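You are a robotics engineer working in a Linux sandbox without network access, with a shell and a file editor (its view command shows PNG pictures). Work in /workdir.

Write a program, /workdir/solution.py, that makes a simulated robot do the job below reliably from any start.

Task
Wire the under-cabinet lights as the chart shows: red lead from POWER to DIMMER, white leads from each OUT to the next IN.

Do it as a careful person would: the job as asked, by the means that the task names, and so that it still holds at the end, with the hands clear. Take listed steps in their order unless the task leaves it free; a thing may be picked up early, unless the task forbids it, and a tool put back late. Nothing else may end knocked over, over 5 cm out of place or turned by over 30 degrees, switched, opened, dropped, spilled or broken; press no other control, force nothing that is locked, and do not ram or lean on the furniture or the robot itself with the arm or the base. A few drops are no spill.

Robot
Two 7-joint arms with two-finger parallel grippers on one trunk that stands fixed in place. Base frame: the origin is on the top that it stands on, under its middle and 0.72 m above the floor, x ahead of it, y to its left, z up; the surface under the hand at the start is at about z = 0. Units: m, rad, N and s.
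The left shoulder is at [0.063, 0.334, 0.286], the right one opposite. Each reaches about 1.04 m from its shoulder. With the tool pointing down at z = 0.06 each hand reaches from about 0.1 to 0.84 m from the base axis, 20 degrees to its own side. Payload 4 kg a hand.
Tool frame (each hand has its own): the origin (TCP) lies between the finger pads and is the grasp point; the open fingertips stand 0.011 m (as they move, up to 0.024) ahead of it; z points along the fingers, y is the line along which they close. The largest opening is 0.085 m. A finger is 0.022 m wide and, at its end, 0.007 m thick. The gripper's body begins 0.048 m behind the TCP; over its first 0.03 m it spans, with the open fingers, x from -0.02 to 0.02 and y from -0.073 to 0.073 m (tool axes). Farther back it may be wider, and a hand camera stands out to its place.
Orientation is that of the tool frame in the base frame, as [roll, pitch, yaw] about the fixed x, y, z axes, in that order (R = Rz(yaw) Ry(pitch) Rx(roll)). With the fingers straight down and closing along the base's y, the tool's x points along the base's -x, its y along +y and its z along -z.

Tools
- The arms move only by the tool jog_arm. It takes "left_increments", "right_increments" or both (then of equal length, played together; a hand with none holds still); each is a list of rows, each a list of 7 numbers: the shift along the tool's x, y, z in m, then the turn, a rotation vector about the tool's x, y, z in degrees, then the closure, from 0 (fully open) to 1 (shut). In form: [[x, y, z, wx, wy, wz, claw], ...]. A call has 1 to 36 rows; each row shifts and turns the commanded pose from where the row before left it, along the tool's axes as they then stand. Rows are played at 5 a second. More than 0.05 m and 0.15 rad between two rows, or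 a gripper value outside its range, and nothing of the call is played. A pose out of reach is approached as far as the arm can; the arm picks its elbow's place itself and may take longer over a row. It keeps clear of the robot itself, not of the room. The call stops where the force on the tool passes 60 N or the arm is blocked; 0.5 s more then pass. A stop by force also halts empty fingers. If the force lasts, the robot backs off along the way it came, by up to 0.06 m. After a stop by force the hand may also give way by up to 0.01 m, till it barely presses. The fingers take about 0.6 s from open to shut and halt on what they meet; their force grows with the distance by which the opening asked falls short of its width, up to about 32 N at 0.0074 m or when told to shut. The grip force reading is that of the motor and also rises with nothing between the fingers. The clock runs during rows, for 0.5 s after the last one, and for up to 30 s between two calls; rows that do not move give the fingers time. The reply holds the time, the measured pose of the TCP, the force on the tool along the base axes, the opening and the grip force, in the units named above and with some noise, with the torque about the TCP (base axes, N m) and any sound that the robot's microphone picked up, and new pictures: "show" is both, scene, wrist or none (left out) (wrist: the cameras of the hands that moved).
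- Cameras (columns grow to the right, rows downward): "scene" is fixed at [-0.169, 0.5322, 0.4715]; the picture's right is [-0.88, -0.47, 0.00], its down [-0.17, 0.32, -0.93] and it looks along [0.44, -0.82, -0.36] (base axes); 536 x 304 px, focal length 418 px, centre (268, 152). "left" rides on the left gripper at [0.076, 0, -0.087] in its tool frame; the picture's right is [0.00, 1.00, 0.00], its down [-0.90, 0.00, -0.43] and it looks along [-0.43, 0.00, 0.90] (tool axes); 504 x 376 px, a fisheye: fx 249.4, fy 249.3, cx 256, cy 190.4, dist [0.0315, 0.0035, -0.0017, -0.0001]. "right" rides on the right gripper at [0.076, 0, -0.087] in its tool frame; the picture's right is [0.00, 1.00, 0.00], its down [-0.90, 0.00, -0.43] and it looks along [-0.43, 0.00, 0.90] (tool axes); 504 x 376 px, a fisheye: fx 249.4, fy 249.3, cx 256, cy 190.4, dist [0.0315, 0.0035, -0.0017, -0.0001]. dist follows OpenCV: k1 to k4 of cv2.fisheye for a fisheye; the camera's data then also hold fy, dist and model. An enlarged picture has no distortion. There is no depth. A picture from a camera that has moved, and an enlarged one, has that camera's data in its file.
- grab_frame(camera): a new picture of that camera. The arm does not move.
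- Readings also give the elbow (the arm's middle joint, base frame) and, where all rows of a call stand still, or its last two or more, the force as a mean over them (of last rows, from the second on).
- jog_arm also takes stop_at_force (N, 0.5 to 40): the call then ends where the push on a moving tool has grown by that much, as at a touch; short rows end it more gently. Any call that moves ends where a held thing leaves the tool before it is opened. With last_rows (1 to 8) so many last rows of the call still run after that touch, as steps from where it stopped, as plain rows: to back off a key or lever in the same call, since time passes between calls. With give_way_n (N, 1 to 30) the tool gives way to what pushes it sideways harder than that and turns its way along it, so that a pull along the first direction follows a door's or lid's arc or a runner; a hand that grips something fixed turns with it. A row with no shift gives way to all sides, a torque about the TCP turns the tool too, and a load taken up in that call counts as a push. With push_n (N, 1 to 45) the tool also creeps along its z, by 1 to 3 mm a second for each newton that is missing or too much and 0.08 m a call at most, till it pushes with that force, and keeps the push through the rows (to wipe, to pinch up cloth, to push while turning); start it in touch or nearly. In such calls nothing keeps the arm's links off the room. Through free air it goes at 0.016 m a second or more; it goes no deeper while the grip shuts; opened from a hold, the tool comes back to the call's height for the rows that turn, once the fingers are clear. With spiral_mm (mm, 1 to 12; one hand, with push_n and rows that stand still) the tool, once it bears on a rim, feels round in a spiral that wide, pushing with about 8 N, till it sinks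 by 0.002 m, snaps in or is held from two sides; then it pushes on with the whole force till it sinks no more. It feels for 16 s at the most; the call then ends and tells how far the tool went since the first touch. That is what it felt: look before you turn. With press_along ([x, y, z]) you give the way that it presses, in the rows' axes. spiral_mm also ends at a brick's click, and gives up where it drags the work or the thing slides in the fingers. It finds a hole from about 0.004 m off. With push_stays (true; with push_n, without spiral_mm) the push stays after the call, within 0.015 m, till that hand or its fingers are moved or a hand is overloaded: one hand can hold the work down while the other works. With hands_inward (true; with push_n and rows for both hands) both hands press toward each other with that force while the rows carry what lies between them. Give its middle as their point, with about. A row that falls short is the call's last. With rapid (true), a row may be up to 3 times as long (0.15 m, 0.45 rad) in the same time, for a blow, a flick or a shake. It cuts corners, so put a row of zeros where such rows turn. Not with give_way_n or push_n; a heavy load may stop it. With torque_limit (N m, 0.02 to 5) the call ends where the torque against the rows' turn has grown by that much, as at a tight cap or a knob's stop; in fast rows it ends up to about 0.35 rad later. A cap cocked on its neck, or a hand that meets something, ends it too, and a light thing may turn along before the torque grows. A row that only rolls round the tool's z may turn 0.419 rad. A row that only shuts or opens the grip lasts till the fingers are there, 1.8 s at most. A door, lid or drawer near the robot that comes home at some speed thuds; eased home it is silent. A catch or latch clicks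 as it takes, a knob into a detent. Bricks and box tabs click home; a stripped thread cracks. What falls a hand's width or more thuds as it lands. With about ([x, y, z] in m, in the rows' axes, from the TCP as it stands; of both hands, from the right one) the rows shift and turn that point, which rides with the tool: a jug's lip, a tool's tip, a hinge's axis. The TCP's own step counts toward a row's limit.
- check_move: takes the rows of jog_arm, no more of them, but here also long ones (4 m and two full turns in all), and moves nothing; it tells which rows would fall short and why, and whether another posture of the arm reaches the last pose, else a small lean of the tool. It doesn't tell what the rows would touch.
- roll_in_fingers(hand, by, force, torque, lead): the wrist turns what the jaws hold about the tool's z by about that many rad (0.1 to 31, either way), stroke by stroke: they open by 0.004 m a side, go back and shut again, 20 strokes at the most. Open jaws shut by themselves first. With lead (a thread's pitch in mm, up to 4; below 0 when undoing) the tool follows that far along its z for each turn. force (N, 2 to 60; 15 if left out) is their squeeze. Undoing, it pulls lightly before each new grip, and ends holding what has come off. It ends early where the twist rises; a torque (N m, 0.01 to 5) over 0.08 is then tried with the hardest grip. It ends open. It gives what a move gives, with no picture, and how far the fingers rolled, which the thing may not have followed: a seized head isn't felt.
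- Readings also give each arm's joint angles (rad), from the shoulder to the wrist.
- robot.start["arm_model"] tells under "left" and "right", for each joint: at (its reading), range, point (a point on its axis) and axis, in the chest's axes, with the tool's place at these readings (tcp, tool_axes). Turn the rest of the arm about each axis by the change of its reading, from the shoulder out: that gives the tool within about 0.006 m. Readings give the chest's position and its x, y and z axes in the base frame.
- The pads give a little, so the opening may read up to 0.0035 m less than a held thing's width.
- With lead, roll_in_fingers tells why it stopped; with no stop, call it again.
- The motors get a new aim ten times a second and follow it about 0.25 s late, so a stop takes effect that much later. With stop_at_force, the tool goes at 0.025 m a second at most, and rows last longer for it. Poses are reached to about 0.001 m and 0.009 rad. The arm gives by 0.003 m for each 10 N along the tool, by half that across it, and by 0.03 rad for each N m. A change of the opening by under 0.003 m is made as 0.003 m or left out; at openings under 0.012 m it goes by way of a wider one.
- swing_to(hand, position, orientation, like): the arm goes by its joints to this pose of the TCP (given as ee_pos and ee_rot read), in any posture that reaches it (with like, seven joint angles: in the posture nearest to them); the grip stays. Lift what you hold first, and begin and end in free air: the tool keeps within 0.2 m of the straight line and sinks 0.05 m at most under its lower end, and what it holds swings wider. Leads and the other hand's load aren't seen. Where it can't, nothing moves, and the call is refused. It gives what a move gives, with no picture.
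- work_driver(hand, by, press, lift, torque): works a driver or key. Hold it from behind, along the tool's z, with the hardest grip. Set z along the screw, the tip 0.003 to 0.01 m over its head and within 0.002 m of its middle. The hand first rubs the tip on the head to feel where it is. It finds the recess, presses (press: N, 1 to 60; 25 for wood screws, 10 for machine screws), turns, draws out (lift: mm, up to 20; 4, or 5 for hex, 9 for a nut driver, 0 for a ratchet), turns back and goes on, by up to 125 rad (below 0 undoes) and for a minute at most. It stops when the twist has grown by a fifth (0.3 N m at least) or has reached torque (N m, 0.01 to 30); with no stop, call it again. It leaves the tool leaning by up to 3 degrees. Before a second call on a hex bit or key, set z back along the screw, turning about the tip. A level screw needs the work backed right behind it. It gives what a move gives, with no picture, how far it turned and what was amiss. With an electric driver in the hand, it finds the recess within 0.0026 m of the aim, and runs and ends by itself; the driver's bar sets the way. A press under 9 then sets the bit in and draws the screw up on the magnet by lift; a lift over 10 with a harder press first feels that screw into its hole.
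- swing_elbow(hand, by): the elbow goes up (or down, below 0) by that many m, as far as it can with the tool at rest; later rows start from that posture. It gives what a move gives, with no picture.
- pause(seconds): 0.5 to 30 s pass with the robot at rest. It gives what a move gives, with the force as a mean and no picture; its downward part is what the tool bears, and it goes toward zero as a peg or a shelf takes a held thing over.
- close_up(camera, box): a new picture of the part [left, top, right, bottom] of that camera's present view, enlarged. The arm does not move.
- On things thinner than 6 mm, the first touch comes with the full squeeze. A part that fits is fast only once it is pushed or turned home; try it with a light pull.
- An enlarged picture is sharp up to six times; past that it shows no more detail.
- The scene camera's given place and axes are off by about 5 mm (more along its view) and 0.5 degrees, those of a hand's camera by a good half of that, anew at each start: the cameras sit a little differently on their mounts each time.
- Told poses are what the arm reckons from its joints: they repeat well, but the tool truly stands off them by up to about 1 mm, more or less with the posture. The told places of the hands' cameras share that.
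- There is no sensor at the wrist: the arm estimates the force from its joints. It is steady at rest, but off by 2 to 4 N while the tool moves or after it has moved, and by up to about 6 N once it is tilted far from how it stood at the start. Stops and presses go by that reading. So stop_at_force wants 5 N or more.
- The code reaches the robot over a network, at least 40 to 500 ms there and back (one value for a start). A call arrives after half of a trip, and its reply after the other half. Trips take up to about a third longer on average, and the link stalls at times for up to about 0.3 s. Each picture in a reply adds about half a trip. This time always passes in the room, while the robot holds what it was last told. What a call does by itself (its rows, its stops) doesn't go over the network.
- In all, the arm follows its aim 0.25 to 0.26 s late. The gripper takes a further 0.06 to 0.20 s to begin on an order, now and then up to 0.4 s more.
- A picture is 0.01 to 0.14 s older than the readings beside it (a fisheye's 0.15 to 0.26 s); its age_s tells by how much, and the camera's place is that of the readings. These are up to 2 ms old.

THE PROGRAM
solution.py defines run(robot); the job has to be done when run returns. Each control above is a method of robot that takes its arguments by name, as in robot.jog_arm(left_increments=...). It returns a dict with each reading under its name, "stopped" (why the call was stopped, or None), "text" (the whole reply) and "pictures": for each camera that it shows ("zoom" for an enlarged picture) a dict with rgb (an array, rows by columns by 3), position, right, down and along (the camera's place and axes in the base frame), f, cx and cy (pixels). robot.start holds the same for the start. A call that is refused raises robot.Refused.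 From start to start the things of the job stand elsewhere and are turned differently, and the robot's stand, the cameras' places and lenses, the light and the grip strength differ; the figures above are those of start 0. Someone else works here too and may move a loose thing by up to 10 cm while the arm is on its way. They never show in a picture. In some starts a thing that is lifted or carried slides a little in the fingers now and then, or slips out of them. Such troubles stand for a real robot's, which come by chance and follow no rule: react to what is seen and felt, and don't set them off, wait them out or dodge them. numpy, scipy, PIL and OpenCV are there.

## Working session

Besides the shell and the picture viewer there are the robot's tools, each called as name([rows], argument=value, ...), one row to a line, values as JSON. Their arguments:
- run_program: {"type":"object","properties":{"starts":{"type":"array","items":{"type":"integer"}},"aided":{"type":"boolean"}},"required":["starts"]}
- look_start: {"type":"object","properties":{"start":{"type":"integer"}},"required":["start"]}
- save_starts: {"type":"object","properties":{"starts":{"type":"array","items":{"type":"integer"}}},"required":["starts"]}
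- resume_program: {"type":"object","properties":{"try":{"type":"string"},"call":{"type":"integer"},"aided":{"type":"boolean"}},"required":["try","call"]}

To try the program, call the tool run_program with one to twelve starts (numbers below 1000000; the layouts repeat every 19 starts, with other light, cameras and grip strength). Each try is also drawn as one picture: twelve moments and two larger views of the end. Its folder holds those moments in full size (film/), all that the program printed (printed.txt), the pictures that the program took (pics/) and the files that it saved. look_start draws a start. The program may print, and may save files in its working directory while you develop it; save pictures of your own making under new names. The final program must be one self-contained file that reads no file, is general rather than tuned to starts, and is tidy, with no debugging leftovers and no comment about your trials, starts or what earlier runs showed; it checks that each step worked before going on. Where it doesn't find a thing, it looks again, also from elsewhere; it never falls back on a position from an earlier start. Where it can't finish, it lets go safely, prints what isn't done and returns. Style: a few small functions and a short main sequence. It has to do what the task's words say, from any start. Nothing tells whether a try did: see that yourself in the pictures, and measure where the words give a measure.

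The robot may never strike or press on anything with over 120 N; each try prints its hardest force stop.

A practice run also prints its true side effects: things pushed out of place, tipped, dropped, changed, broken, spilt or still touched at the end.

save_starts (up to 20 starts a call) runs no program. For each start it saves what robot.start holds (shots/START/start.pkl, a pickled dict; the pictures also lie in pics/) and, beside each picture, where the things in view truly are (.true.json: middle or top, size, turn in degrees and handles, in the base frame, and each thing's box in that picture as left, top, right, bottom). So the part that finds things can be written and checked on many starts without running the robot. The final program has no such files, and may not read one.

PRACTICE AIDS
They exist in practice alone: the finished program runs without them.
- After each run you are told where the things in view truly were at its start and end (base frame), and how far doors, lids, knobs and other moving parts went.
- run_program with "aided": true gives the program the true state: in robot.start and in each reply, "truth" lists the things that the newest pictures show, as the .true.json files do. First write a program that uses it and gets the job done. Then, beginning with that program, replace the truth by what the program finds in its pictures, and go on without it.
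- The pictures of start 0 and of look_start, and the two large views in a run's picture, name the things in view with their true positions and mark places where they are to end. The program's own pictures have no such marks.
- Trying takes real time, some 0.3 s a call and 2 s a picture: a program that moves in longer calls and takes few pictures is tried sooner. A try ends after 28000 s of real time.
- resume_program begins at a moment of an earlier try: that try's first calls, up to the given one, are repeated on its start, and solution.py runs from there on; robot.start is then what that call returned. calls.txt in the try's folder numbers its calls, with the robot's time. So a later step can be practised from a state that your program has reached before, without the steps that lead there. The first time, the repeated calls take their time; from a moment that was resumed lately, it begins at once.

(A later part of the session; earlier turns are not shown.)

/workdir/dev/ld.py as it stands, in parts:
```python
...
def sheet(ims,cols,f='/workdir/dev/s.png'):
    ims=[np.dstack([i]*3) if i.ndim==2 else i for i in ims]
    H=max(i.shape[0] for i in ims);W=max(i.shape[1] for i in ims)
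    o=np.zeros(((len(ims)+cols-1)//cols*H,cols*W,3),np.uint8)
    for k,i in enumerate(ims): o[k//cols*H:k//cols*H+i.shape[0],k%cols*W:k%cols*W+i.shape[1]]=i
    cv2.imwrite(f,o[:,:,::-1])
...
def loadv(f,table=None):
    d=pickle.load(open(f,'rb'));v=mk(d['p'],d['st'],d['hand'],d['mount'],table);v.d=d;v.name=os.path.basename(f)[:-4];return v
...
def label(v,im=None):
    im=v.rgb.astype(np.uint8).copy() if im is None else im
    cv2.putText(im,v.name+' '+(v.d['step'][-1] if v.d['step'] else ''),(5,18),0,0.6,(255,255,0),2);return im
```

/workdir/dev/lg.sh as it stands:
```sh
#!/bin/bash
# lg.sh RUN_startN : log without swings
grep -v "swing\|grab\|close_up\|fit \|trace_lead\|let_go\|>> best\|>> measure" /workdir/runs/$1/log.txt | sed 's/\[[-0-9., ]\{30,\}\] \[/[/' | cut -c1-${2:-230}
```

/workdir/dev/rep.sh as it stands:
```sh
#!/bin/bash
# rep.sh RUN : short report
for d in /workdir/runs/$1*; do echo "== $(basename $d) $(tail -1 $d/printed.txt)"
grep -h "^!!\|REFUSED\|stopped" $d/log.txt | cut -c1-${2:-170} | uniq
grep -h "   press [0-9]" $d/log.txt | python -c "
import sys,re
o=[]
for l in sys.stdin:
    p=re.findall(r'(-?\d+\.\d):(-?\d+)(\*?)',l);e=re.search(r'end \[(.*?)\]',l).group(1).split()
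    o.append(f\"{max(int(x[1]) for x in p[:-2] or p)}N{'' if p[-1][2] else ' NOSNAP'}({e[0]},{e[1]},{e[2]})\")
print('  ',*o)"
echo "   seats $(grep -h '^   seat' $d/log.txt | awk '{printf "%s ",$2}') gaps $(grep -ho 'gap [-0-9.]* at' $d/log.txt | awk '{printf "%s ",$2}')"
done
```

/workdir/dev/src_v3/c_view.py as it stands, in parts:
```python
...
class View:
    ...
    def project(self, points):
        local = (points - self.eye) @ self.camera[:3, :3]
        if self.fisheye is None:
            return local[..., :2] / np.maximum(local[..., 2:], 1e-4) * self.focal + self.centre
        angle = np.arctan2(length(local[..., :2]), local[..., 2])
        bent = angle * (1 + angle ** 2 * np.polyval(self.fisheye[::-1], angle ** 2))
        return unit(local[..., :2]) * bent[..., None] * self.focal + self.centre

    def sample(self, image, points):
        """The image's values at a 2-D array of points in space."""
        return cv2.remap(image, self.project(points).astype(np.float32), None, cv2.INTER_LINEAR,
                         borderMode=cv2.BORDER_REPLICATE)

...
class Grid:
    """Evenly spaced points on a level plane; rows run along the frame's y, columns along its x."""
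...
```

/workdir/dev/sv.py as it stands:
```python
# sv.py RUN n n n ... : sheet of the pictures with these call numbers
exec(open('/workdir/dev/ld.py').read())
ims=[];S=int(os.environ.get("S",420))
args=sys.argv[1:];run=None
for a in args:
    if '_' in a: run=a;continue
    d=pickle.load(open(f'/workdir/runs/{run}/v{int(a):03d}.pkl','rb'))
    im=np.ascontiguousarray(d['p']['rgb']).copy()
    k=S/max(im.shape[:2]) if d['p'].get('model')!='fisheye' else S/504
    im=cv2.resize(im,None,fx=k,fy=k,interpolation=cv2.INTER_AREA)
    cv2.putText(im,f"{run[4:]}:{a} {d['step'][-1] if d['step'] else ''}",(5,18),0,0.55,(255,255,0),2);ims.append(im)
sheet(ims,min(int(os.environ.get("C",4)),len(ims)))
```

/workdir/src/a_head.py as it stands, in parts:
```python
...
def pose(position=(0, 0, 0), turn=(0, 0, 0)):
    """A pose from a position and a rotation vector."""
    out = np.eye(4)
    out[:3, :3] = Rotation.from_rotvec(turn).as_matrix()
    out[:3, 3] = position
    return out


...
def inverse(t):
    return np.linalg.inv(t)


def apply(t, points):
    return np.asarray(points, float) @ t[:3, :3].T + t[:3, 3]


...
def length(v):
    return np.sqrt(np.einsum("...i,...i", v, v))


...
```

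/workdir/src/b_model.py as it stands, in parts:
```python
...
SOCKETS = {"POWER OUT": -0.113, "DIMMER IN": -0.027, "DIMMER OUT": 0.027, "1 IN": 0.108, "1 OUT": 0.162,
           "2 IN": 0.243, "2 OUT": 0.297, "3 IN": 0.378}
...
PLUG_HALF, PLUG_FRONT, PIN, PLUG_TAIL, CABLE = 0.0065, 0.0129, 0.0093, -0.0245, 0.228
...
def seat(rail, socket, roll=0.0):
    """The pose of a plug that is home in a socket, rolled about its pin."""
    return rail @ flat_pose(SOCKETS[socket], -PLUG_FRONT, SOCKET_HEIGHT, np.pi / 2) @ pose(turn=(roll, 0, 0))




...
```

```bash
cd /workdir && dev/rep.sh 034 | grep -E "^==|^   " | cut -c1-260; grep -n "<< best_plan\|^!! [a-z_]* \|REFUSED\|stopped\|   line\|>> wire" runs/034_start40/log.txt | grep -v "^[0-9]*:!! \(finish\|lay_anew\)" | cut -c1-250 | head -40
```

```text
== 034_start19 END t 1091.5 calls 568 plugged 8
   11N(-1.,-0.4,-0.2) 22N(-1.1,-0.4,-0.6) 10N(-1.9,-0.3,0.1) 13N(0.3,-0.5,-0.6) 20N(-0.2,-0.6,-0.3) 16N(-0.7,-0.5,-0.2) 14N(-0.4,-0.4,-0.6) 14N(-0.3,-0.3,-0.2)
   seats 3.8 3.3 -2.4 -2.8 1.0 1.0 1.5 1.3 0.3 0.3 0.7 0.5 -0.3 -0.1 0.0 0.1 0.5 0.8 -0.1 -0.9 0.7 2.4 -0.1 -0.3  gaps -11.2 11.6 10.7 12.4 13.9 12.4 11.5 12.8 10.9 12.9 
== 034_start23 END t 745.9 calls 421 plugged 8
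   17N(-1.4,-1.,-0.5) 20N(-0.6,-0.3,-0.2) 11N(-0.6,-0.2,-0.3) 15N(0.7,-0.3,-0.4) 20N(-0.9,-0.9,-0.3) 14N(-0.6,-0.5,-0.1) 13N(0.4,-0.5,-0.3) 10N(-0.3,-0.5,-0.1)
   seats 0.7 3.5 -0.0 -0.2 0.8 0.7 0.8 0.7 3.7 3.7 0.2 0.2 -0.3 -0.3 0.2 0.2  gaps 12.8 68.3 13.7 66.8 
== 034_start25 END t 407.4 calls 259 plugged 4
   12N(1.4,-0.5,-0.3) 14N(0.1,-0.7,-0.6) 10N(-0.5,-0.5,-0.7) 10N(0.1,-0.4,-0.6)
   seats 0.4 0.4 -0.5 -0.3 0.9 0.8 -0.5 -0.2 0.3 0.1  gaps -1.5 38.1 65.5 37.9 64.9 
== 034_start32 END t 1021.4 calls 583 plugged 8
   11N(0.3,0.,-0.3) 12N(-0.2,0.8,-1.1) 15N(-0.7,-0.5,-0.6) 16N(-1.3,-0.1,0.) 12N(-1.3,-0.2,-0.4) 7N(-0.9,-0.4,0.1) 7N(-0.,0.1,-0.2) 18N(0.,-0.4,-0.1)
   seats -0.1 0.1 -0.1 0.5 0.1 0.6 0.1 0.6 0.8 0.6 1.3 1.3 1.6 1.6 0.2 0.3 0.2 0.6 1.6 1.5 0.9 0.7 0.3 0.3  gaps -6.8 2.4 3.1 50.9 25.7 6.0 64.6 51.1 25.8 64.7 
== 034_start35 END t 578.3 calls 340 plugged 8
   17N(0.4,-0.3,-0.4) 19N(0.6,-0.,-0.3) 9N(-0.1,-0.1,0.5) 15N(-0.5,-0.2,-0.7) 18N(-1.8,0.1,-0.5) 18N(-2.3,0.1,-0.5) 12N NOSNAP(-7.8,-0.1,1.) 20N(-2.,-0.,0.2) 13N(-0.1,-0.1,-0.5)
   seats -1.0 -0.9 -0.1 -0.2 2.0 1.5 0.6 0.8 -1.8 -1.9 0.2 0.0 2.0 1.5 0.7 0.8  gaps 
== 034_start40 END t 1222.8 calls 765 plugged 8
   9N(-1.5,0.3,-0.8) 18N(-1.3,0.2,-0.4) 13N(-1.,-0.1,-0.6) 12N(0.4,0.,-0.1) 12N(-0.7,-0.1,-0.4) 13N(0.2,-0.2,-0.3) 8N(0.7,-0.3,-0.3) 14N(-0.6,-0.1,-0.1)
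   seats 3.4 3.1 0.9 1.2 0.9 0.8 0.7 0.6 2.7 2.3 1.3 1.5 1.4 1.5 1.4 1.5 1.1 1.3 0.2 0.6  gaps 17.3 18.1 46.7 16.2 20.9 36.5 
== 034_start56 END t 1340.7 calls 814 plugged 7
   20N(-1.9,-0.6,-0.6) 19N(-1.8,-1.3,-1.7) 12N(0.5,-1.2,-0.) 17N(0.3,-1.4,-0.) 15N(-1.4,-0.3,-1.) 9N(-0.4,-1.5,-0.6) 20N(-1.4,-1.6,-0.7) 17N(-1.,-1.5,-0.6)
   seats 1.6 1.8 0.9 0.9 0.9 0.6 4.5 1.6 0.4 1.7 0.0 -0.5 1.0 -0.4 0.6 0.6 0.3 0.0 0.8 1.8 1.7 0.2 1.7 2.2 -1.6 -1.2 0.8 1.6 0.7 1.4 2.6 2.6  gaps -12.0 -1.9 -3.0 -1.1 -11.3 -6.0 8.9 17.6 6.8 33.9 -11.6 -11.4 -12.0 18.5 34.0 
37:>> wire red
43:<< best_plan [2.9 right DIMMER IN side1 lean12 roll0 gap0.004 plug(u0.1700 v0.1450 z0.0064 h180 p-0)] cpu 1.0
92:<< best_plan [2.6 right POWER OUT side1 lean12 roll0 gap0.004 plug(u-0.0320 v-0.2724 z0.0064 h-97 p-0)] cpu 0.9
158:   line 119 ('POWER OUT', 'DIMMER IN') gap 17.3 at 8 misfit 0.21 [[-114, -56, 24], [-91, -73, 16], [-70, -89, 4], [-48, -109, 3], [-20, -116, 2], [-11, -88, 4], [-22, -63, 14], [-27, -37, 25]]
162:>> wire white
169:<< best_plan [9.3 right 2 IN side1 lean5 roll40 gap0.0006 plug(u0.2110 v0.1950 z0.0064 h172 p-0)] cpu 0.2
218:<< best_plan [4.2 left 1 OUT side-1 lean0 roll-28 gap0.004 plug(u0.0960 v0.1186 z0.0064 h-0 p-0)] cpu 0.3
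257:185 REFUSED swing_to {'hand': 'left', 'position': [0.15455900555344648, -0.2614230963149483, 0.09952789969419612], 'like': [1.3947223249849543, 0.6638986559871844, 0.010519125851824618, 1.78750119857404, -0.23996542952648495, 0.22859783941614292,
272:<< best_plan [3.0 left 1 OUT side-1 lean-15 roll-40 gap0.004 plug(u0.1150 v0.1096 z0.0065 h-30 p-0)] cpu 0.3
340:   line 246 ('1 OUT', '2 IN') gap 18.1 at 3 misfit 0.16 [[168, -51, 30], [178, -24, 30], [177, 1, 43], [174, 24, 59], [230, 7, 87], [239, 3, 59], [243, -9, 35], [243, -37, 25]]
344:>> wire white
351:<< best_plan [1.9 left 1 IN side1 lean12 roll0 gap0.004 plug(u0.0740 v0.1750 z0.0065 h-8 p-0)] cpu 1.0
397:<< best_plan [1.4 left DIMMER OUT side-1 lean-15 roll0 gap0.004 plug(u-0.0020 v-0.2424 z0.0065 h-135 p-0)] cpu 0.2
459:   line 330 ('DIMMER OUT', '1 IN') gap 46.7 at 27 misfit 0.02 [[28, -55, 25], [41, -80, 17], [59, -103, 9], [81, -122, 3], [108, -118, 2], [119, -91, 7], [111, -66, 20], [108, -37, 25]]
463:>> wire white
472:<< best_plan [4.1 right 2 OUT side1 lean38 roll0 gap0.004 plug(u0.0840 v0.1100 z0.0065 h142 p-0)] cpu 0.1
496:<< best_plan [3.6 right 2 OUT side1 lean12 roll28 gap0.004 plug(u0.0891 v0.1104 z0.0132 h146 p22)] cpu 0.5
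510:!! measure_plug what lies there is not a plug
517:<< best_plan [5.1 right 2 OUT side1 lean38 roll0 gap0.004 plug(u0.0840 v0.1100 z0.0065 h142 p-0)] cpu 0.1
534:<< best_plan [5.0 right 2 OUT side1 lean12 roll28 gap0.004 plug(u0.0894 v0.1099 z0.0129 h146 p23)] cpu 0.5
548:!! measure_plug what lies there is not a plug
555:<< best_plan [2.7 right 2 OUT side1 lean12 roll28 gap0.004 plug(u0.4020 v-0.2030 z0.0065 h-22 p-0)] cpu 0.4
580:401 t662 swing r [-0.0277, -0.5254, 0.2421] [-1.97, -0.16, 0.0, 1.82, 0.02, 1.69, 0.11] dq 0.44 [-0.2, 2.2, -0.5] 0.0 heard: thud | stops so far: 1, the hardest at 75 N | stopped (left hand): the force on the tool passed its limit at 75 N (the re
581:!! carry_lead the right arm did not get through: stopped (left hand): the force on the tool passed its limit at 75 N (the readings are from after the stop); the commanded pose is now the measured one
594:<< best_plan [7.0 right 2 OUT side1 lean5 roll28 gap0.004 plug(u0.0850 v0.1190 z0.0065 h158 p-0)] cpu 0.5
614:<< best_plan [6.6 right 2 OUT side1 lean5 roll28 gap0.004 plug(u0.0893 v0.1103 z0.0129 h146 p23)] cpu 0.5
636:432 t713 swing r [0.2624, -0.1942, 0.3036] [0.87, -0.01, 0.0, 1.74, 0.21, 1.72, 0.19] dq 0.18 [1.6, 2.0, -1.8] 0.0 heard: thud | stops so far: 1, the hardest at 75 N | stopped (right hand): the held thing left the tool; the commanded pose is now 
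637:!! carry_lead the right arm did not get through: stopped (right hand): the held thing left the tool; the commanded pose is now the measured one
649:!! best_plan no plug is to be seen that a hand can take to its socket
656:!! best_plan no plug is to be seen that a hand can take to its socket
663:<< best_plan [3.5 right 2 OUT side1 lean28 roll15 gap0.004 plug(u0.1380 v-0.2770 z0.0065 h-68 p-0)] cpu 0.4
691:464 t776 swing r [-0.0631, -0.2809, 0.3063] [-2.23, -0.25, 0.0, 2.17, 0.53, 1.79, -0.74] dq 0.18 [1.1, 2.2, -0.8] 0.0 heard: thud, thud | stops so far: 1, the hardest at 75 N | stopped (right hand): the held thing left the tool; the commanded pos
692:!! carry_lead the right arm did not get through: stopped (right hand): the held thing left the tool; the commanded pose is now the measured one
704:<< best_plan [1.3 right 2 OUT side1 lean38 roll0 gap0.004 plug(u0.2540 v-0.2680 z0.0065 h-128 p-0)] cpu 0.6
733:489 t818 swing r [-0.0861, -0.3429, 0.2079] [2.49, 0.2, -0.36, 2.2, -0.17, 1.3, -0.2] dq 0.05 [1.1, 1.2, -0.8] 0.0 heard: thud | stops so far: 1, the hardest at 75 N | stopped (right hand): the held thing left the tool; the commanded pose is now 
734:!! carry_lead the right arm did not get through: stopped (right hand): the held thing left the tool; the commanded pose is now the measured one
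742:>> wire red
771:   line 510 ('POWER OUT', 'DIMMER IN') gap 16.2 at 7 misfit 0.2 [[-114, -55, 24], [-92, -72, 16], [-69, -87, 7], [-48, -108, 2], [-21, -115, 1], [-11, -88, 6], [-22, -63, 15], [-27, -37, 25]]
775:>> wire white
804:   line 529 ('1 OUT', '2 IN') gap 20.9 at 18 misfit 0.13 [[154, -53, 23], [146, -82, 26], [139, -105, 17], [146, -83, 27], [154, -54, 23], [164, -28, 30], [246, -13, 37], [243, -37, 25]]
```

```bash
cd /workdir && sed -n '252,258p;576,583p;630,637p;684,692p;727,734p' runs/034_start40/log.txt | cut -c1-200; grep -n "swing l" runs/034_start40/log.txt | awk -F: '$1<580' | tail -3 | cut -c1-200; grep "^40[0-2] " runs/034_start40/calls.txt | cut -c1-300
```

```text
181 t319 jog l 4 {'stop_at_force': 10} [0.2646, -0.2009, 0.0293] [1.47, 0.95, 0.5, 1.39, -0.51, 0.94, -2.4] [0.1, 3.1, 7.7] 0.032 
182 t321 jog l 2 {} [0.2615, -0.2021, 0.0288] [1.47, 0.95, 0.5, 1.39, -0.52, 0.94, -2.4] [-3.8, 1.3, 9.0] 0.0133 
183 t322 jog l 4 {} [0.2653, -0.1754, 0.0808] [1.49, 0.83, 0.54, 1.46, -0.46, 0.99, -2.4] [0.2, 0.6, 0.2] 0.0133 
<< take [-0.0004  0.      0.0223  0.0036  3.1396 -0.0166] cpu 0.0
184 t329 swing l [0.2251, -0.2137, 0.0747] [1.44, 0.75, 0.28, 1.62, -0.35, 0.61, -0.31] dq 0.05 [-0.8, -0.3, 0.8] 0.0133 
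185 REFUSED swing_to {'hand': 'left', 'position': [0.15455900555344648, -0.2614230963149483, 0.09952789969419612], 'like': [1.3947223249849543, 0.6638986559871844, 0.010519125851824618, 1.787501198574
>> give_back [4.2 left 1 OUT side-1 lean0 roll-28 gap0.004 plug(u0.1006 v0.1157 z0.0065 h-5 p-0)]
399 t658 jog r 2 {} [-0.0254, -0.5229, 0.0275] [-1.92, 0.56, 0.06, 2.42, -0.02, 0.36, 0.12] [0.5, 1.8, -0.3] 0.0127 
400 t660 jog r 4 {} [-0.02, -0.4994, 0.0866] [-1.96, 0.34, 0.03, 2.44, 0.02, 0.57, 0.1] [0.5, 1.4, -2.8] 0.0127 
<< take [-0.0001  0.      0.021   3.1214  0.0005 -0.3226] cpu 0.0
>> carry_lead [2.7 right 2 OUT side1 lean12 roll28 gap0.004 plug(u0.3968 v-0.1991 z0.0065 h-21 p-0)]
401 t662 swing r [-0.0277, -0.5254, 0.2421] [-1.97, -0.16, 0.0, 1.82, 0.02, 1.69, 0.11] dq 0.44 [-0.2, 2.2, -0.5] 0.0 heard: thud | stops so far: 1, the hardest at 75 N | stopped (left hand): the forc
!! carry_lead the right arm did not get through: stopped (left hand): the force on the tool passed its limit at 75 N (the readings are from after the stop); the commanded pose is now the measured one
>> give_back [2.7 right 2 OUT side1 lean12 roll28 gap0.004 plug(u0.3968 v-0.1991 z0.0065 h-21 p-0)]
<< give_back None cpu 0.0
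428 t706 jog r 4 {} [0.2654, -0.1798, 0.0442] [0.78, 0.7, -0.01, 2.04, 0.18, 0.89, 0.13] [0.4, 3.3, 0.2] 0.032 stops so far: 1, the hardest at 75 N
429 t707 jog r 4 {'stop_at_force': 10} [0.2612, -0.1848, 0.0322] [0.78, 0.73, -0.0, 2.06, 0.18, 0.84, 0.12] [1.1, 2.0, 1.1] 0.032 stops so far: 1, the hardest at 75 N
430 t709 jog r 2 {} [0.2615, -0.185, 0.0307] [0.78, 0.73, -0.0, 2.06, 0.18, 0.84, 0.12] [0.6, 1.4, -1.1] 0.0133 stops so far: 1, the hardest at 75 N
431 t710 jog r 4 {} [0.2492, -0.2064, 0.1013] [0.75, 0.52, -0.02, 2.12, 0.18, 0.98, 0.16] [1.1, 2.3, -2.0] 0.0133 stops so far: 1, the hardest at 75 N
<< take [ 0.      0.      0.0196 -3.1362  0.0118  0.1443] cpu 0.0
>> carry_lead [6.6 right 2 OUT side1 lean5 roll28 gap0.004 plug(u0.0894 v0.1100 z0.0127 h146 p23)]
432 t713 swing r [0.2624, -0.1942, 0.3036] [0.87, -0.01, 0.0, 1.74, 0.21, 1.72, 0.19] dq 0.18 [1.6, 2.0, -1.8] 0.0 heard: thud | stops so far: 1, the hardest at 75 N | stopped (right hand): the held t
!! carry_lead the right arm did not get through: stopped (right hand): the held thing left the tool; the commanded pose is now the measured one
459 t765 jog r 4 {} [-0.1271, -0.2686, 0.0417] [-2.48, 0.87, 0.99, 2.3, -0.56, 0.8, 1.18] [1.7, 1.1, -0.5] 0.032 stops so far: 1, the hardest at 75 N
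460 t766 jog r 4 {'stop_at_force': 10} [-0.1213, -0.2659, 0.0278] [-2.51, 0.9, 0.95, 2.33, -0.61, 0.75, 1.21] [1.6, 1.7, -1.9] 0.032 stops so far: 1, the hardest at 75 N
461 t768 jog r 2 {} [-0.1219, -0.2666, 0.0278] [-2.52, 0.89, 0.95, 2.33, -0.61, 0.74, 1.21] [2.0, 1.5, -1.7] 0.0127 stops so far: 1, the hardest at 75 N
462 t769 jog r 4 {} [-0.0976, -0.2554, 0.0871] [-2.41, 0.75, 1.15, 2.38, -0.42, 0.84, 1.18] [1.1, 0.4, -2.0] 0.0127 stops so far: 1, the hardest at 75 N
<< take [ 0.0033  0.      0.0213 -3.05    0.0027  0.7496] cpu 0.0
>> carry_lead [3.5 right 2 OUT side1 lean28 roll15 gap0.004 plug(u0.1325 v-0.2713 z0.0065 h-71 p-0)]
463 t773 swing r [-0.0348, -0.3274, 0.2072] [-2.32, 0.25, 0.58, 2.27, 0.05, 1.32, 0.22] dq 0.05 [1.6, 0.3, -3.9] 0.0127 stops so far: 1, the hardest at 75 N
464 t776 swing r [-0.0631, -0.2809, 0.3063] [-2.23, -0.25, 0.0, 2.17, 0.53, 1.79, -0.74] dq 0.18 [1.1, 2.2, -0.8] 0.0 heard: thud, thud | stops so far: 1, the hardest at 75 N | stopped (right hand): t
!! carry_lead the right arm did not get through: stopped (right hand): the held thing left the tool; the commanded pose is now the measured one
485 t811 jog r 4 {} [-0.1121, -0.3818, 0.0397] [2.56, 0.88, -0.62, 2.21, 0.2, 0.78, -0.72] [1.0, 0.5, 0.0] 0.032 stops so far: 1, the hardest at 75 N
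486 t812 jog r 4 {'stop_at_force': 10} [-0.1041, -0.3871, 0.0262] [2.59, 0.91, -0.6, 2.24, 0.22, 0.72, -0.74] [1.1, -0.4, 0.0] 0.032 stops so far: 1, the hardest at 75 N
487 t814 jog r 2 {} [-0.1042, -0.3871, 0.0262] [2.59, 0.91, -0.6, 2.24, 0.22, 0.72, -0.74] [1.0, -0.3, 0.2] 0.0127 stops so far: 1, the hardest at 75 N
488 t815 jog r 4 {} [-0.0818, -0.3982, 0.0868] [2.52, 0.73, -0.72, 2.3, 0.11, 0.82, -0.73] [1.7, -0.4, -2.3] 0.0127 stops so far: 1, the hardest at 75 N
<< take [ 0.002   0.      0.0197 -2.9695  0.0014  1.0205] cpu 0.0
>> carry_lead [1.3 right 2 OUT side1 lean38 roll0 gap0.004 plug(u0.2559 v-0.2643 z0.0065 h-125 p-0)]
489 t818 swing r [-0.0861, -0.3429, 0.2079] [2.49, 0.2, -0.36, 2.2, -0.17, 1.3, -0.2] dq 0.05 [1.1, 1.2, -0.8] 0.0 heard: thud | stops so far: 1, the hardest at 75 N | stopped (right hand): the held t
!! carry_lead the right arm did not get through: stopped (right hand): the held thing left the tool; the commanded pose is now the measured one
473:337 t576 swing l [0.537, -0.2336, 0.6053] [0.94, 0.52, 0.02, 0.61, 0.16, 1.09, -1.15] dq 0.01 [1.5, -1.7, -1.6] 0.0221 
474:338 t579 swing l [0.6183, 0.0627, 1.0341] [0.47, 0.26, 0.02, 0.55, 0.07, 0.35, -0.91] dq 0.05 [2.8, -3.0, -2.3] 0.0221 
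475:339 t582 swing l [0.2418, 0.3298, 1.2906] [0.0, 0.0, 0.0, 0.5, 0.0, -0.4, -0.68] dq 0.09 [1.5, -2.7, -4.2] 0.0221 
400 662.5 s swing_to
401 663.9 s jog_arm
402 665.3 s jog_arm
```

View /workdir/runs/034_start40/film.png

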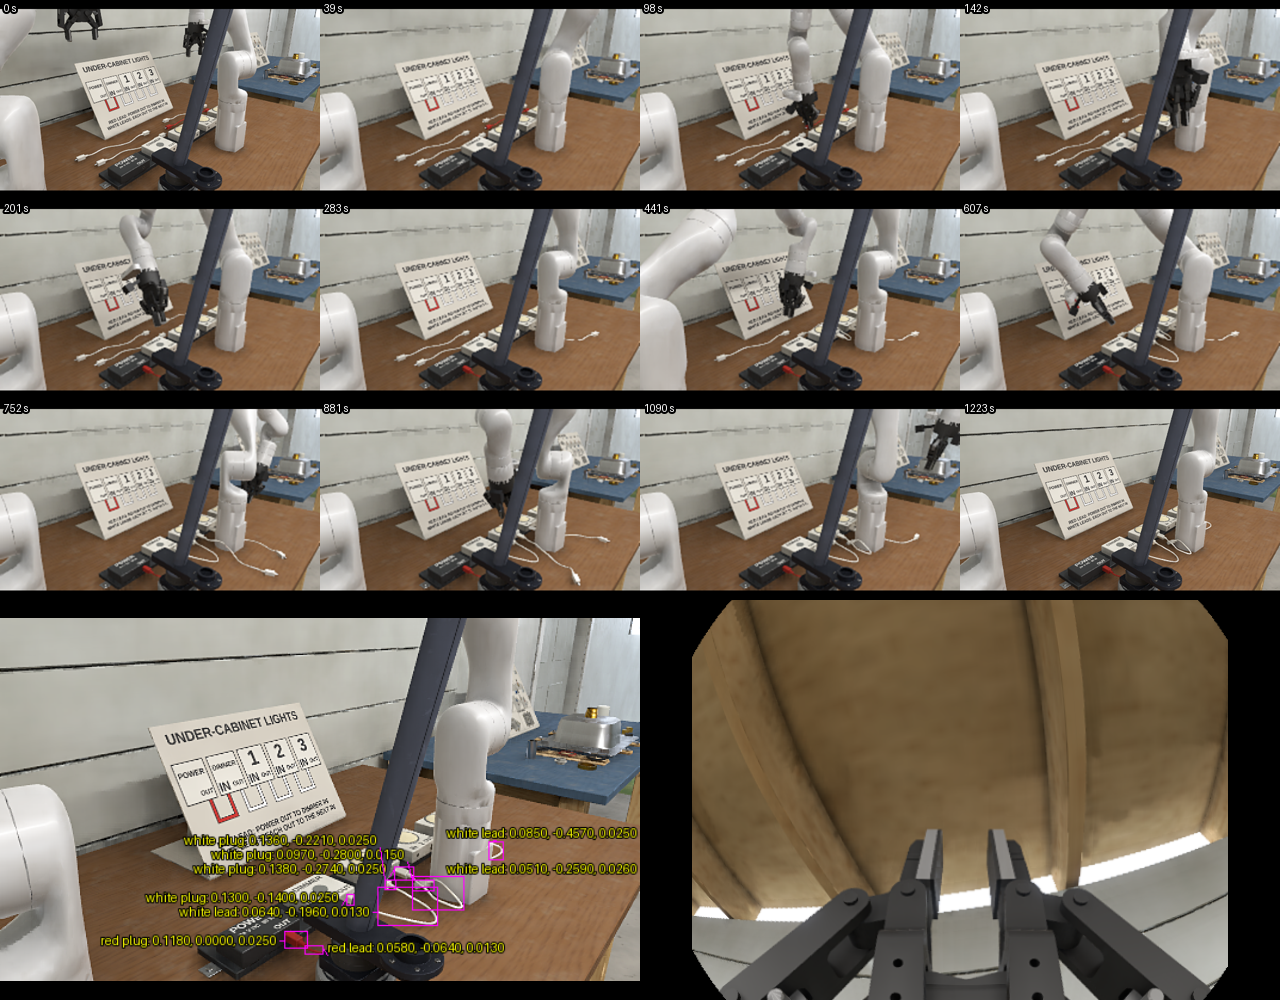

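```bash
cd /workdir && dev/lg.sh 034_start56 240 | awk '/>> finish_lead/{f=1} f' | grep -v "^<< [a-z_]* None\|>> check\|>> drag" | head -50; f=$(ls runs/034_start56/line* | head -3 | sed 's/.*line//; s/.pkl//'); C=4 S=330 python dev/sl.py $(for n in $f; do echo 034_start56:$n; done)
```

```text
>> finish_lead red 0
   seat 1.6
   seat 1.8
142 t256 jog l 4 {} [0.1344, 0.0147, 0.1661] [-0.3, -0.3, -0.2] 0.022 
145 t259 jog l 5 {} [0.1613, 0.068, 0.1431] [-0.6, -2.6, 1.1] 0.022 
148 t262 jog l 6 {} [0.0994, 0.0503, 0.1677] [2.0, 0.5, -1.0] 0.022 
>> fold_over_rail
154 t279 jog l 2 {} [0.0869, 0.0364, 0.1063] [1.2, -0.5, 1.1] 0.022 
155 t280 jog l 2 {} [0.0779, 0.0342, 0.0782] [1.7, -0.2, 0.2] 0.022 
156 t282 jog l 7 {'stop_at_force': 10} [0.0674, 0.0295, 0.0498] [1.7, 0.6, 1.5] 0.022 
157 t283 jog l 2 {} [0.0675, 0.0295, 0.0499] [1.7, 0.7, 1.5] 0.0019 
158 t286 jog l 9 {'stop_at_force': 8} [0.1107, 0.0406, 0.0708] [-0.5, 0.5, 0.3] 0.0019 stopped in row 8 (left hand): the force on the tool changed by as much as was asked; the commanded pose now lies on the row's line, as far along as the t
159 t288 jog l 2 {} [0.1107, 0.0404, 0.0708] [0.7, 0.1, 1.1] 0.022 
160 t290 jog l 7 {'stop_at_force': 8} [0.1195, 0.0446, 0.1173] [-0.3, -0.2, -1.1] 0.022 
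   seat 0.9
   seat 0.9
169 t305 jog l 5 {} [0.1889, -0.0223, 0.1316] [-1.0, 1.3, -0.9] 0.022 
172 t308 jog l 5 {} [0.2135, 0.0255, 0.1085] [0.0, -1.6, 0.5] 0.022 
175 t310 jog l 5 {} [0.1628, 0.0455, 0.1508] [2.1, -0.5, -0.9] 0.022 
!! finish_lead the lead still lies against the robot
>> finish_lead red 1
   seat 0.9
   seat 0.6
186 t323 jog l 5 {} [0.1884, -0.0233, 0.1314] [0.8, 1.3, -0.1] 0.022 
189 t326 jog l 5 {} [0.2129, 0.0254, 0.1091] [1.2, -0.1, 0.7] 0.022 
192 t328 jog l 5 {} [0.1624, 0.0457, 0.1507] [2.2, -0.6, -0.6] 0.022 
>> fold_over_rail
197 t354 jog l 2 {} [0.0841, 0.0282, 0.1371] [2.2, 0.2, 0.0] 0.022 
198 t355 jog l 2 {} [0.0826, 0.0289, 0.1065] [1.2, -0.1, 0.7] 0.022 
199 t357 jog l 6 {'stop_at_force': 10} [0.0835, 0.0278, 0.0774] [1.6, 0.2, 0.9] 0.022 
200 t358 jog l 2 {} [0.0836, 0.028, 0.0773] [1.5, 0.7, 0.0] 0.0019 
201 t360 jog l 9 {'stop_at_force': 8} [0.1187, 0.0331, 0.0852] [-1.4, 1.8, -3.4] 0.0019 stopped in row 6 (left hand): the force on the tool changed by as much as was asked; the commanded pose now lies on the row's line, as far along as the 
202 t362 jog l 2 {} [0.1194, 0.0322, 0.0866] [0.3, 1.3, -1.6] 0.022 
203 t365 jog l 7 {'stop_at_force': 8} [0.1117, 0.0304, 0.1371] [-0.4, 0.2, -1.9] 0.022 
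   seat 4.5
   seat 1.6
!! check_seats a plug has come out again
!! finish_lead a plug has come out again
>> look_for_tail red DIMMER IN 0
<< look_for_tail [[0.96 (u-0.1120 v-0.0124 z0.0064 h90 p-0)] [0.64 (u-0.0770 v-0.0824 z0.0064 h-90 p-0)]] cpu 0.6
<< best_plan [1.0 left POWER OUT side1 lean0 roll0 gap0.004 plug(u-0.1120 v-0.0124 z0.0064 h90 p-0)] cpu 0.1
213 t374 jog l 2 {} [0.1244, 0.058, 0.0947] [-0.1, -1.5, 0.6] 0.0319 
217 t376 jog l 3 {} [0.1298, 0.0126, 0.0947] [1.0, 1.6, -0.5] 0.0319 
220 t379 jog l 3 {} [0.1246, 0.0577, 0.0955] [1.3, -1.6, -0.8] 0.0319 
<< measure_plug (u-0.1114 v-0.0222 z0.0242 h90 p-0) cpu 0.2
<< best_plan [0.4 left POWER OUT side1 lean0 roll0 gap0.004 plug(u-0.1114 v-0.0222 z0.0242 h90 p-0)] cpu 0.1
225 t382 jog l 3 {} [0.1198, 0.0107, 0.1128] [2.0, 2.3, -0.3] 0.0319 
228 t385 jog l 3 {} [0.1149, 0.0566, 0.1131] [1.8, -1.9, -1.1] 0.0319 
<< measure_plug (u-0.1114 v-0.0202 z0.0238 h90 p1) cpu 0.2
>> take [0.4 left POWER OUT side1 lean0 roll0 gap0.004 plug(u-0.1114 v-0.0202 z0.0238 h90 p1)]
```

View /workdir/dev/s.png

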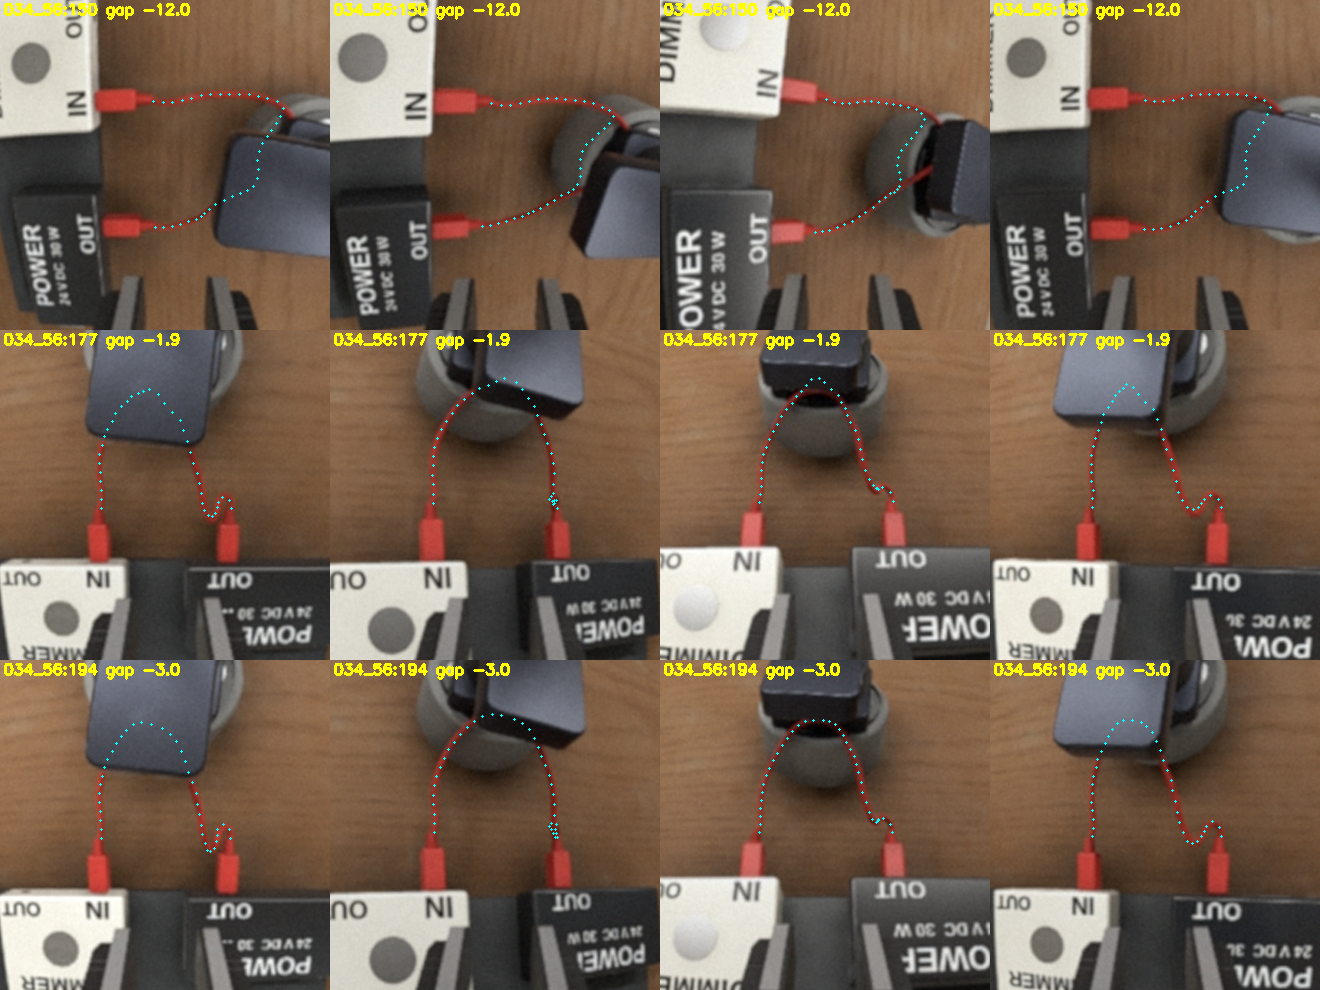

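```bash
cd /workdir && awk '/^203 /{f=1} /^240 /{f=0} f' runs/034_start56/log.txt | grep -v "swing\|>> \|<< " | cut -c1-150 | head -50; python - <<'EOF'
exec(open('/workdir/dev/ld.py').read())
v=loadv(sorted(glob.glob('/workdir/runs/034_start56/v*.pkl'))[-3],np.zeros(3))
print(apply(inverse(v.d['rail']),[[0.122,0.057,0.025],[0.134,-0.028,0.025],[0,0,0]]))
EOF
ls runs/034_start56/v2[0-3]*; C=4 S=330 python dev/sv.py 034_start56 $(ls runs/034_start56/v2[0-3]* | sed 's/.*\/v//; s/.pkl//' | head -8)
```

```text
203 t365 jog l 7 {'stop_at_force': 8} [0.1117, 0.0304, 0.1371] [1.4, 0.26, 0.01, 2.21, -0.01, 0.68, -1.7] [-0.4, 0.2, -1.9] 0.022 
206 grab_frame left
207 close_up left
   fit plug 0.67 [-2.4, -2.1, -0.1, 1.7, 0.5, -10.7] z 25.4 pitch 0.0
   fit plug 0.59 [-1.0, -1.8, 0.1, -17.2, -0.2, -12.3] z 24.9 pitch 0.3
   fit plug 0.67 [-2.8, -2.5, -0.0, -803.7, -0.1, -10.0] z 23.7 pitch 0.2
   fit plug 0.69 [-4.5, -2.2, 0.1, 762.2, -0.9, -9.4] z 26.5 pitch -0.1
   seat 4.5
208 close_up left
   fit plug 0.67 [-1.6, -1.8, 0.1, -1.1, 0.1, 12.2] z 25.6 pitch 0.0
   fit plug 0.64 [-3.6, -2.5, -0.0, -817.5, -1.7, 13.2] z 24.5 pitch -0.1
   fit plug 0.61 [-4.2, 1.2, 2.8, 735.7, 5.2, -6.5] z 28.4 pitch 0.4
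   fit plug 0.63 [-4.4, -2.1, -0.1, -8.8, -0.0, 10.1] z 26.2 pitch 0.2
   seat 1.6
!! check_seats a plug has come out again
!! finish_lead a plug has come out again
211 grab_frame left
213 t374 jog l 2 {} [0.1244, 0.058, 0.0947] [1.3, 0.33, -0.04, 2.34, 0.02, 0.47, -1.46] [-0.1, -1.5, 0.6] 0.0319 
215 grab_frame left
216 close_up left
217 t376 jog l 3 {} [0.1298, 0.0126, 0.0947] [1.35, 0.4, 0.0, 2.2, -0.01, 0.54, -1.45] [1.0, 1.6, -0.5] 0.0319 
219 close_up left
220 t379 jog l 3 {} [0.1246, 0.0577, 0.0955] [1.33, 0.33, 0.0, 2.34, -0.01, 0.47, -1.43] [1.3, -1.6, -0.8] 0.0319 
   fit plug 0.34 [-0.7, -0.2, 0.0, 1.0, 0.1, 8.1] z 6.5 pitch 0.0
   fit plug 0.66 [7.2, -0.6, 17.8, 32.0, -0.5, -7.1] z 24.3 pitch -0.0
   fit plug 0.63 [0.3, -0.6, 15.5, 43.9, 4.2, 2.3] z 24.6 pitch 22.5
   fit plug 0.66 [9.0, -0.6, 11.7, 28.2, 286.9, -13.7] z 24.3 pitch -0.7
   fit plug 0.63 [-0.5, -0.7, 4.7, 37.0, 17.9, 6.1] z 25.0 pitch 23.2
   fit plug 0.63 [-1.6, -0.8, -7.5, 38.9, 31.3, 9.1] z 26.3 pitch 23.9
223 grab_frame left
224 close_up left
225 t382 jog l 3 {} [0.1198, 0.0107, 0.1128] [1.38, 0.35, -0.0, 2.18, -0.0, 0.61, -1.48] [2.0, 2.3, -0.3] 0.0319 
227 close_up left
228 t385 jog l 3 {} [0.1149, 0.0566, 0.1131] [1.36, 0.27, -0.0, 2.32, -0.0, 0.55, -1.47] [1.8, -1.9, -1.1] 0.0319 
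   fit plug 0.3 [-0.8, -0.4, 0.0, 1.3, 0.0, 7.5] z 6.5 pitch 0.0
   fit plug 0.65 [5.0, -1.0, 17.4, 12.9, 37.7, -0.2] z 23.9 pitch 2.2
   fit plug 0.59 [0.5, -1.0, 14.7, 10.7, -344.7, 4.3] z 23.8 pitch 3.2
   fit plug 0.66 [7.2, -1.0, 11.9, 10.3, 321.9, -3.9] z 24.0 pitch 1.3
   fit plug 0.64 [-1.9, -1.0, 3.0, 9.1, -330.8, 6.9] z 24.0 pitch 4.0
   fit plug 0.61 [-0.9, -0.9, -9.3, 44.8, -84.1, 8.1] z 24.3 pitch 17.8
229 t386 jog l 4 {} [0.1179, 0.0569, 0.0577] [1.32, 0.45, -0.02, 2.37, -0.03, 0.33, -1.43] [0.9, -0.4, 0.9] 0.0319 
230 t388 jog l 4 {'stop_at_force': 10} [0.1174, 0.0563, 0.0422] [1.3, 0.5, -0.04, 2.39, -0.03, 0.26, -1.41] [1.4, 0.5, 2.0] 0.0319 
231 t389 jog l 2 {} [0.1173, 0.0565, 0.0424] [1.31, 0.5, -0.04, 2.39, -0.03, 0.26, -1.41] [1.1, 0.7, 1.4] 0.0129 
232 t391 jog l 4 {} [0.0935, 0.0535, 0.0995] [1.41, 0.31, -0.01, 2.34, -0.04, 0.48, -1.51] [1.2, -0.7, -1.5] 0.0 stopped in row 4 (left hand): the hel
!! plug_in the fingers are 0.0 m apart, so they hold no plug
234 t393 jog l 2 {} [0.1357, 0.0592, 0.1042] [1.31, 0.3, 0.01, 2.32, -0.01, 0.52, -1.4] [-0.2, -0.3, -1.6] 0.022 
235 t394 jog l 4 {} [0.1358, 0.0589, 0.1748] [1.3, 0.13, 0.01, 2.21, -0.0, 0.8, -1.4] [0.7, 1.0, -2.4] 0.022 
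239 grab_frame left
!! best_plan no plug is to be seen that a hand can take to its socket
[[-0.1115 -0.0165  0.0249]
 [-0.0256 -0.0139  0.0249]
 [-0.0682 -0.144  -0.0001]]
runs/034_start56/v206.pkl
runs/034_start56/v207.pkl
runs/034_start56/v208.pkl
runs/034_start56/v211.pkl
runs/034_start56/v215.pkl
runs/034_start56/v216.pkl
runs/034_start56/v219.pkl
runs/034_start56/v223.pkl
runs/034_start56/v224.pkl
runs/034_start56/v227.pkl
runs/034_start56/v239.pkl
```

View /workdir/dev/s.png

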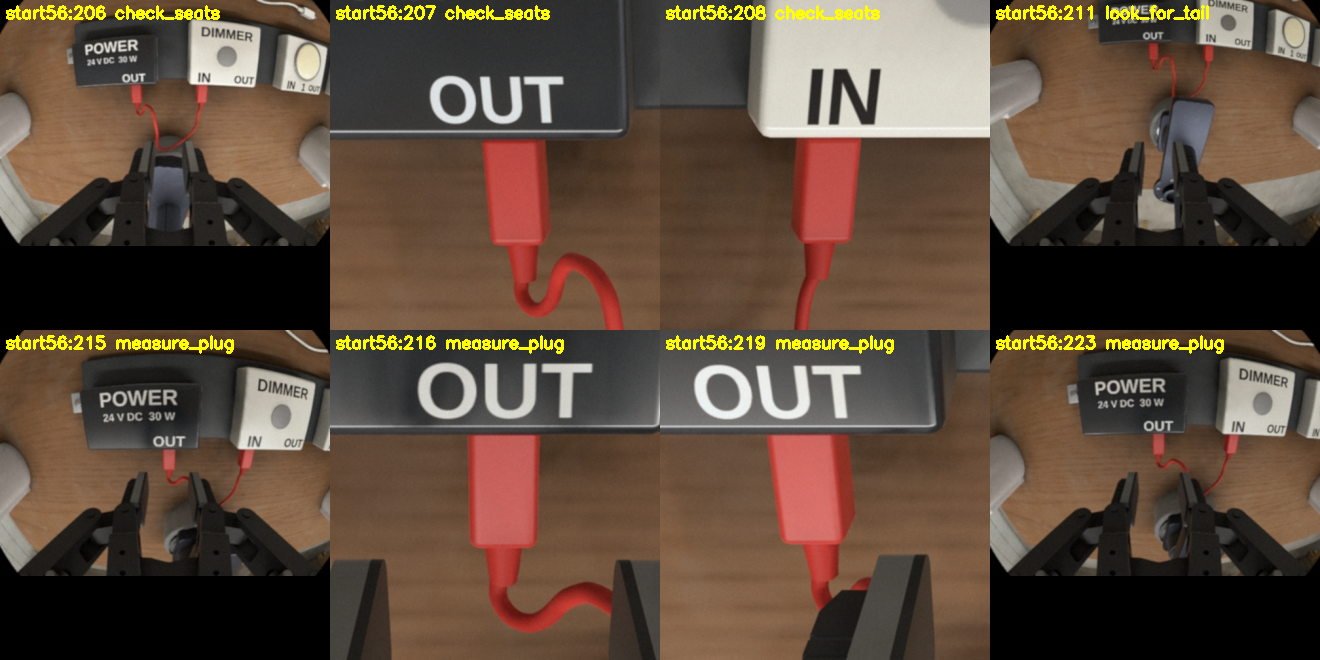

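```bash
cd /workdir && cat > dev/t34.py <<'EOF'
exec(open('/workdir/dev/ld.py').read())
def seat_gap2(view, colour, home):
    grid = Grid(home, (-0.03, -0.0095), (0, 0.0095), 0.00025, 0)
    widths = (view.sample(view.tint[colour], grid.points) > 0.55).sum(0) * grid.step
    body = np.cumprod(widths[::-1] > 0.0105).sum() * grid.step
    x, _, z = apply(inverse(home), view.eye) + (PLUG_FRONT, 0, 0)
    return body - PLUG_FRONT - PLUG_HALF * abs(x / z) if body else np.inf
out=[];bad=[]
for d in sorted(glob.glob('/workdir/runs/03[34]*')):
    o=[]
    for f in sorted(glob.glob(d+'/v*.pkl')):
        e=pickle.load(open(f,'rb'))
        if e['step'][-1:]!=['check_seats']: continue
        if e['p'].get('model')=='fisheye': tab=loadv(f).table;continue
        v=loadv(f,tab);rail=e['rail']
        so=min(SOCKETS,key=lambda s:length(v.project(seat(rail,s)[:3,3])-np.array(v.rgb.shape[1::-1])/2))
        col='red' if SOCKETS[so]<0 else 'white';h=seat(rail,so)
        g=seat_gap2(v,col,h);g6=seat_gap2(v,col,h@pose((0.006,0,0)));o.append(g*1e3);out.append((g,g6))
        if not -0.003<g<0.003: bad.append(label(v,cv2.resize(v.rgb.astype(np.uint8),(220,220))));print('   ',f,so,round(g*1e3,1))
    print(d[-8:],np.round(o,1).tolist())
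o=np.array(out);print(np.percentile(o*1e3,[0,5,50,95,100],axis=0))
if bad: sheet(bad,6)
EOF
python dev/t34.py 2>&1 | cut -c1-260
```

```text
numpy/lib/_function_base_impl.py:4671: RuntimeWarning: invalid value encountered in subtract
  diff_b_a = subtract(b, a)
_start20 [-0.3, -0.0, 0.0, 0.0, -0.3, -0.1, -0.1, -0.1, -0.1, -0.8, 0.1, -0.4, -1.2, -1.5, -1.2, -0.2, -0.1, -0.1, -0.6, -0.6, 0.3, 0.3]
_start21 [-1.3, -2.8, 1.5, 1.5, 1.2, 0.5, 0.8, 0.5, 0.6, 0.6, -1.0, -0.8]
    /workdir/runs/033_start30/v105.pkl POWER OUT -9.8
    /workdir/runs/033_start30/v131.pkl POWER OUT -3.5
    /workdir/runs/033_start30/v132.pkl DIMMER IN 5.2
    /workdir/runs/033_start30/v256.pkl 3 IN 5.6
    /workdir/runs/033_start30/v462.pkl DIMMER IN 7.1
_start30 [-9.8, -0.8, -3.5, 5.2, 0.4, -1.4, -0.1, 5.6, 0.5, 0.7, 0.8, 1.6, 0.4, 0.4, -1.7, 7.1, 1.2, -0.3, 0.0, 0.3, -0.7, -0.2]
    /workdir/runs/033_start37/v530.pkl 1 OUT 8.0
    /workdir/runs/033_start37/v823.pkl 1 OUT 10.1
    /workdir/runs/033_start37/v824.pkl 2 IN 6.6
_start37 [-1.1, 0.2, -1.5, -0.3, -1.7, -0.5, -1.8, -0.5, -1.8, -0.5, -1.5, -0.5, -1.8, -0.5, -1.5, -0.3, 0.0, -1.0, -0.3, -0.5, -0.0, -0.3, 8.0, 2.8, 0.2, 0.2, -0.8, 0.4, -1.2, 0.0, -1.8, -0.5, -1.8, -0.5, 0.5, 0.2, 0.5, 0.2, 0.5, 0.5, 0.5, 0.2, -0.7, -0.7, 10
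    /workdir/runs/034_start19/v453.pkl DIMMER IN 7.8
_start19 [-1.1, -0.1, -2.8, -2.3, 0.7, 0.5, 0.7, 0.5, 0.2, -1.1, 0.2, 0.2, -2.0, 7.8, -0.5, -1.0, -0.1, 0.4, -1.0, -0.5, 0.7, 0.2, -0.6, -0.8]
    /workdir/runs/034_start23/v130.pkl POWER OUT inf
    /workdir/runs/034_start23/v376.pkl POWER OUT inf
_start23 [inf, -0.2, -0.5, -0.5, 0.2, 0.2, 0.2, 0.2, inf, -0.2, -0.2, -0.4, -0.8, -0.8, -0.4, -0.4]
    /workdir/runs/034_start25/v209.pkl 1 IN 16.7
_start25 [-1.8, -1.5, -2.5, -0.5, 0.7, 16.7, -2.5, -0.5, -0.0, -0.5]
    /workdir/runs/034_start32/v439.pkl 2 IN 6.4
    /workdir/runs/034_start32/v562.pkl 2 IN 8.7
_start32 [-2.3, -2.0, -2.0, -1.5, -2.1, -0.1, -1.7, 0.0, 0.0, -0.2, 0.6, 0.9, 1.2, 6.4, -0.3, -0.3, -1.8, -1.3, 1.1, 1.1, 0.4, 8.7, -0.4, -0.4]
    /workdir/runs/034_start35/v322.pkl POWER OUT -3.8
_start35 [-3.0, -1.5, -0.4, -0.7, 1.8, 1.1, 0.1, 0.6, -3.8, -2.3, -0.2, -0.5, 1.6, 1.1, 0.1, 0.6]
_start40 [0.5, 0.5, 0.2, 0.7, 0.5, 0.3, 0.3, -1.4, 2.2, 2.2, 1.1, 1.1, 0.8, 1.0, 1.0, 1.0, 0.8, 0.8, -1.7, -0.5]
    /workdir/runs/034_start56/v541.pkl 2 IN 7.2
    /workdir/runs/034_start56/v777.pkl 2 IN 10.8
    /workdir/runs/034_start56/v793.pkl 2 IN 10.5
_start56 [-0.3, -0.0, -0.8, 0.5, -1.1, 0.2, 0.3, -0.2, -0.1, -0.0, -0.3, -0.5, -1.5, -0.5, -0.5, -0.0, -0.0, -0.3, 7.2, 1.2, 1.2, -0.3, -0.3, 1.5, -2.0, -1.8, 0.6, 10.8, 0.3, 10.5, 2.0, 2.0]
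[[ -9.7705 -13.054 ]
 [ -2.0311   3.9688]
 [ -0.0552   6.1206]
 [  6.2229  10.7906]
 [     nan  16.9826]]
```

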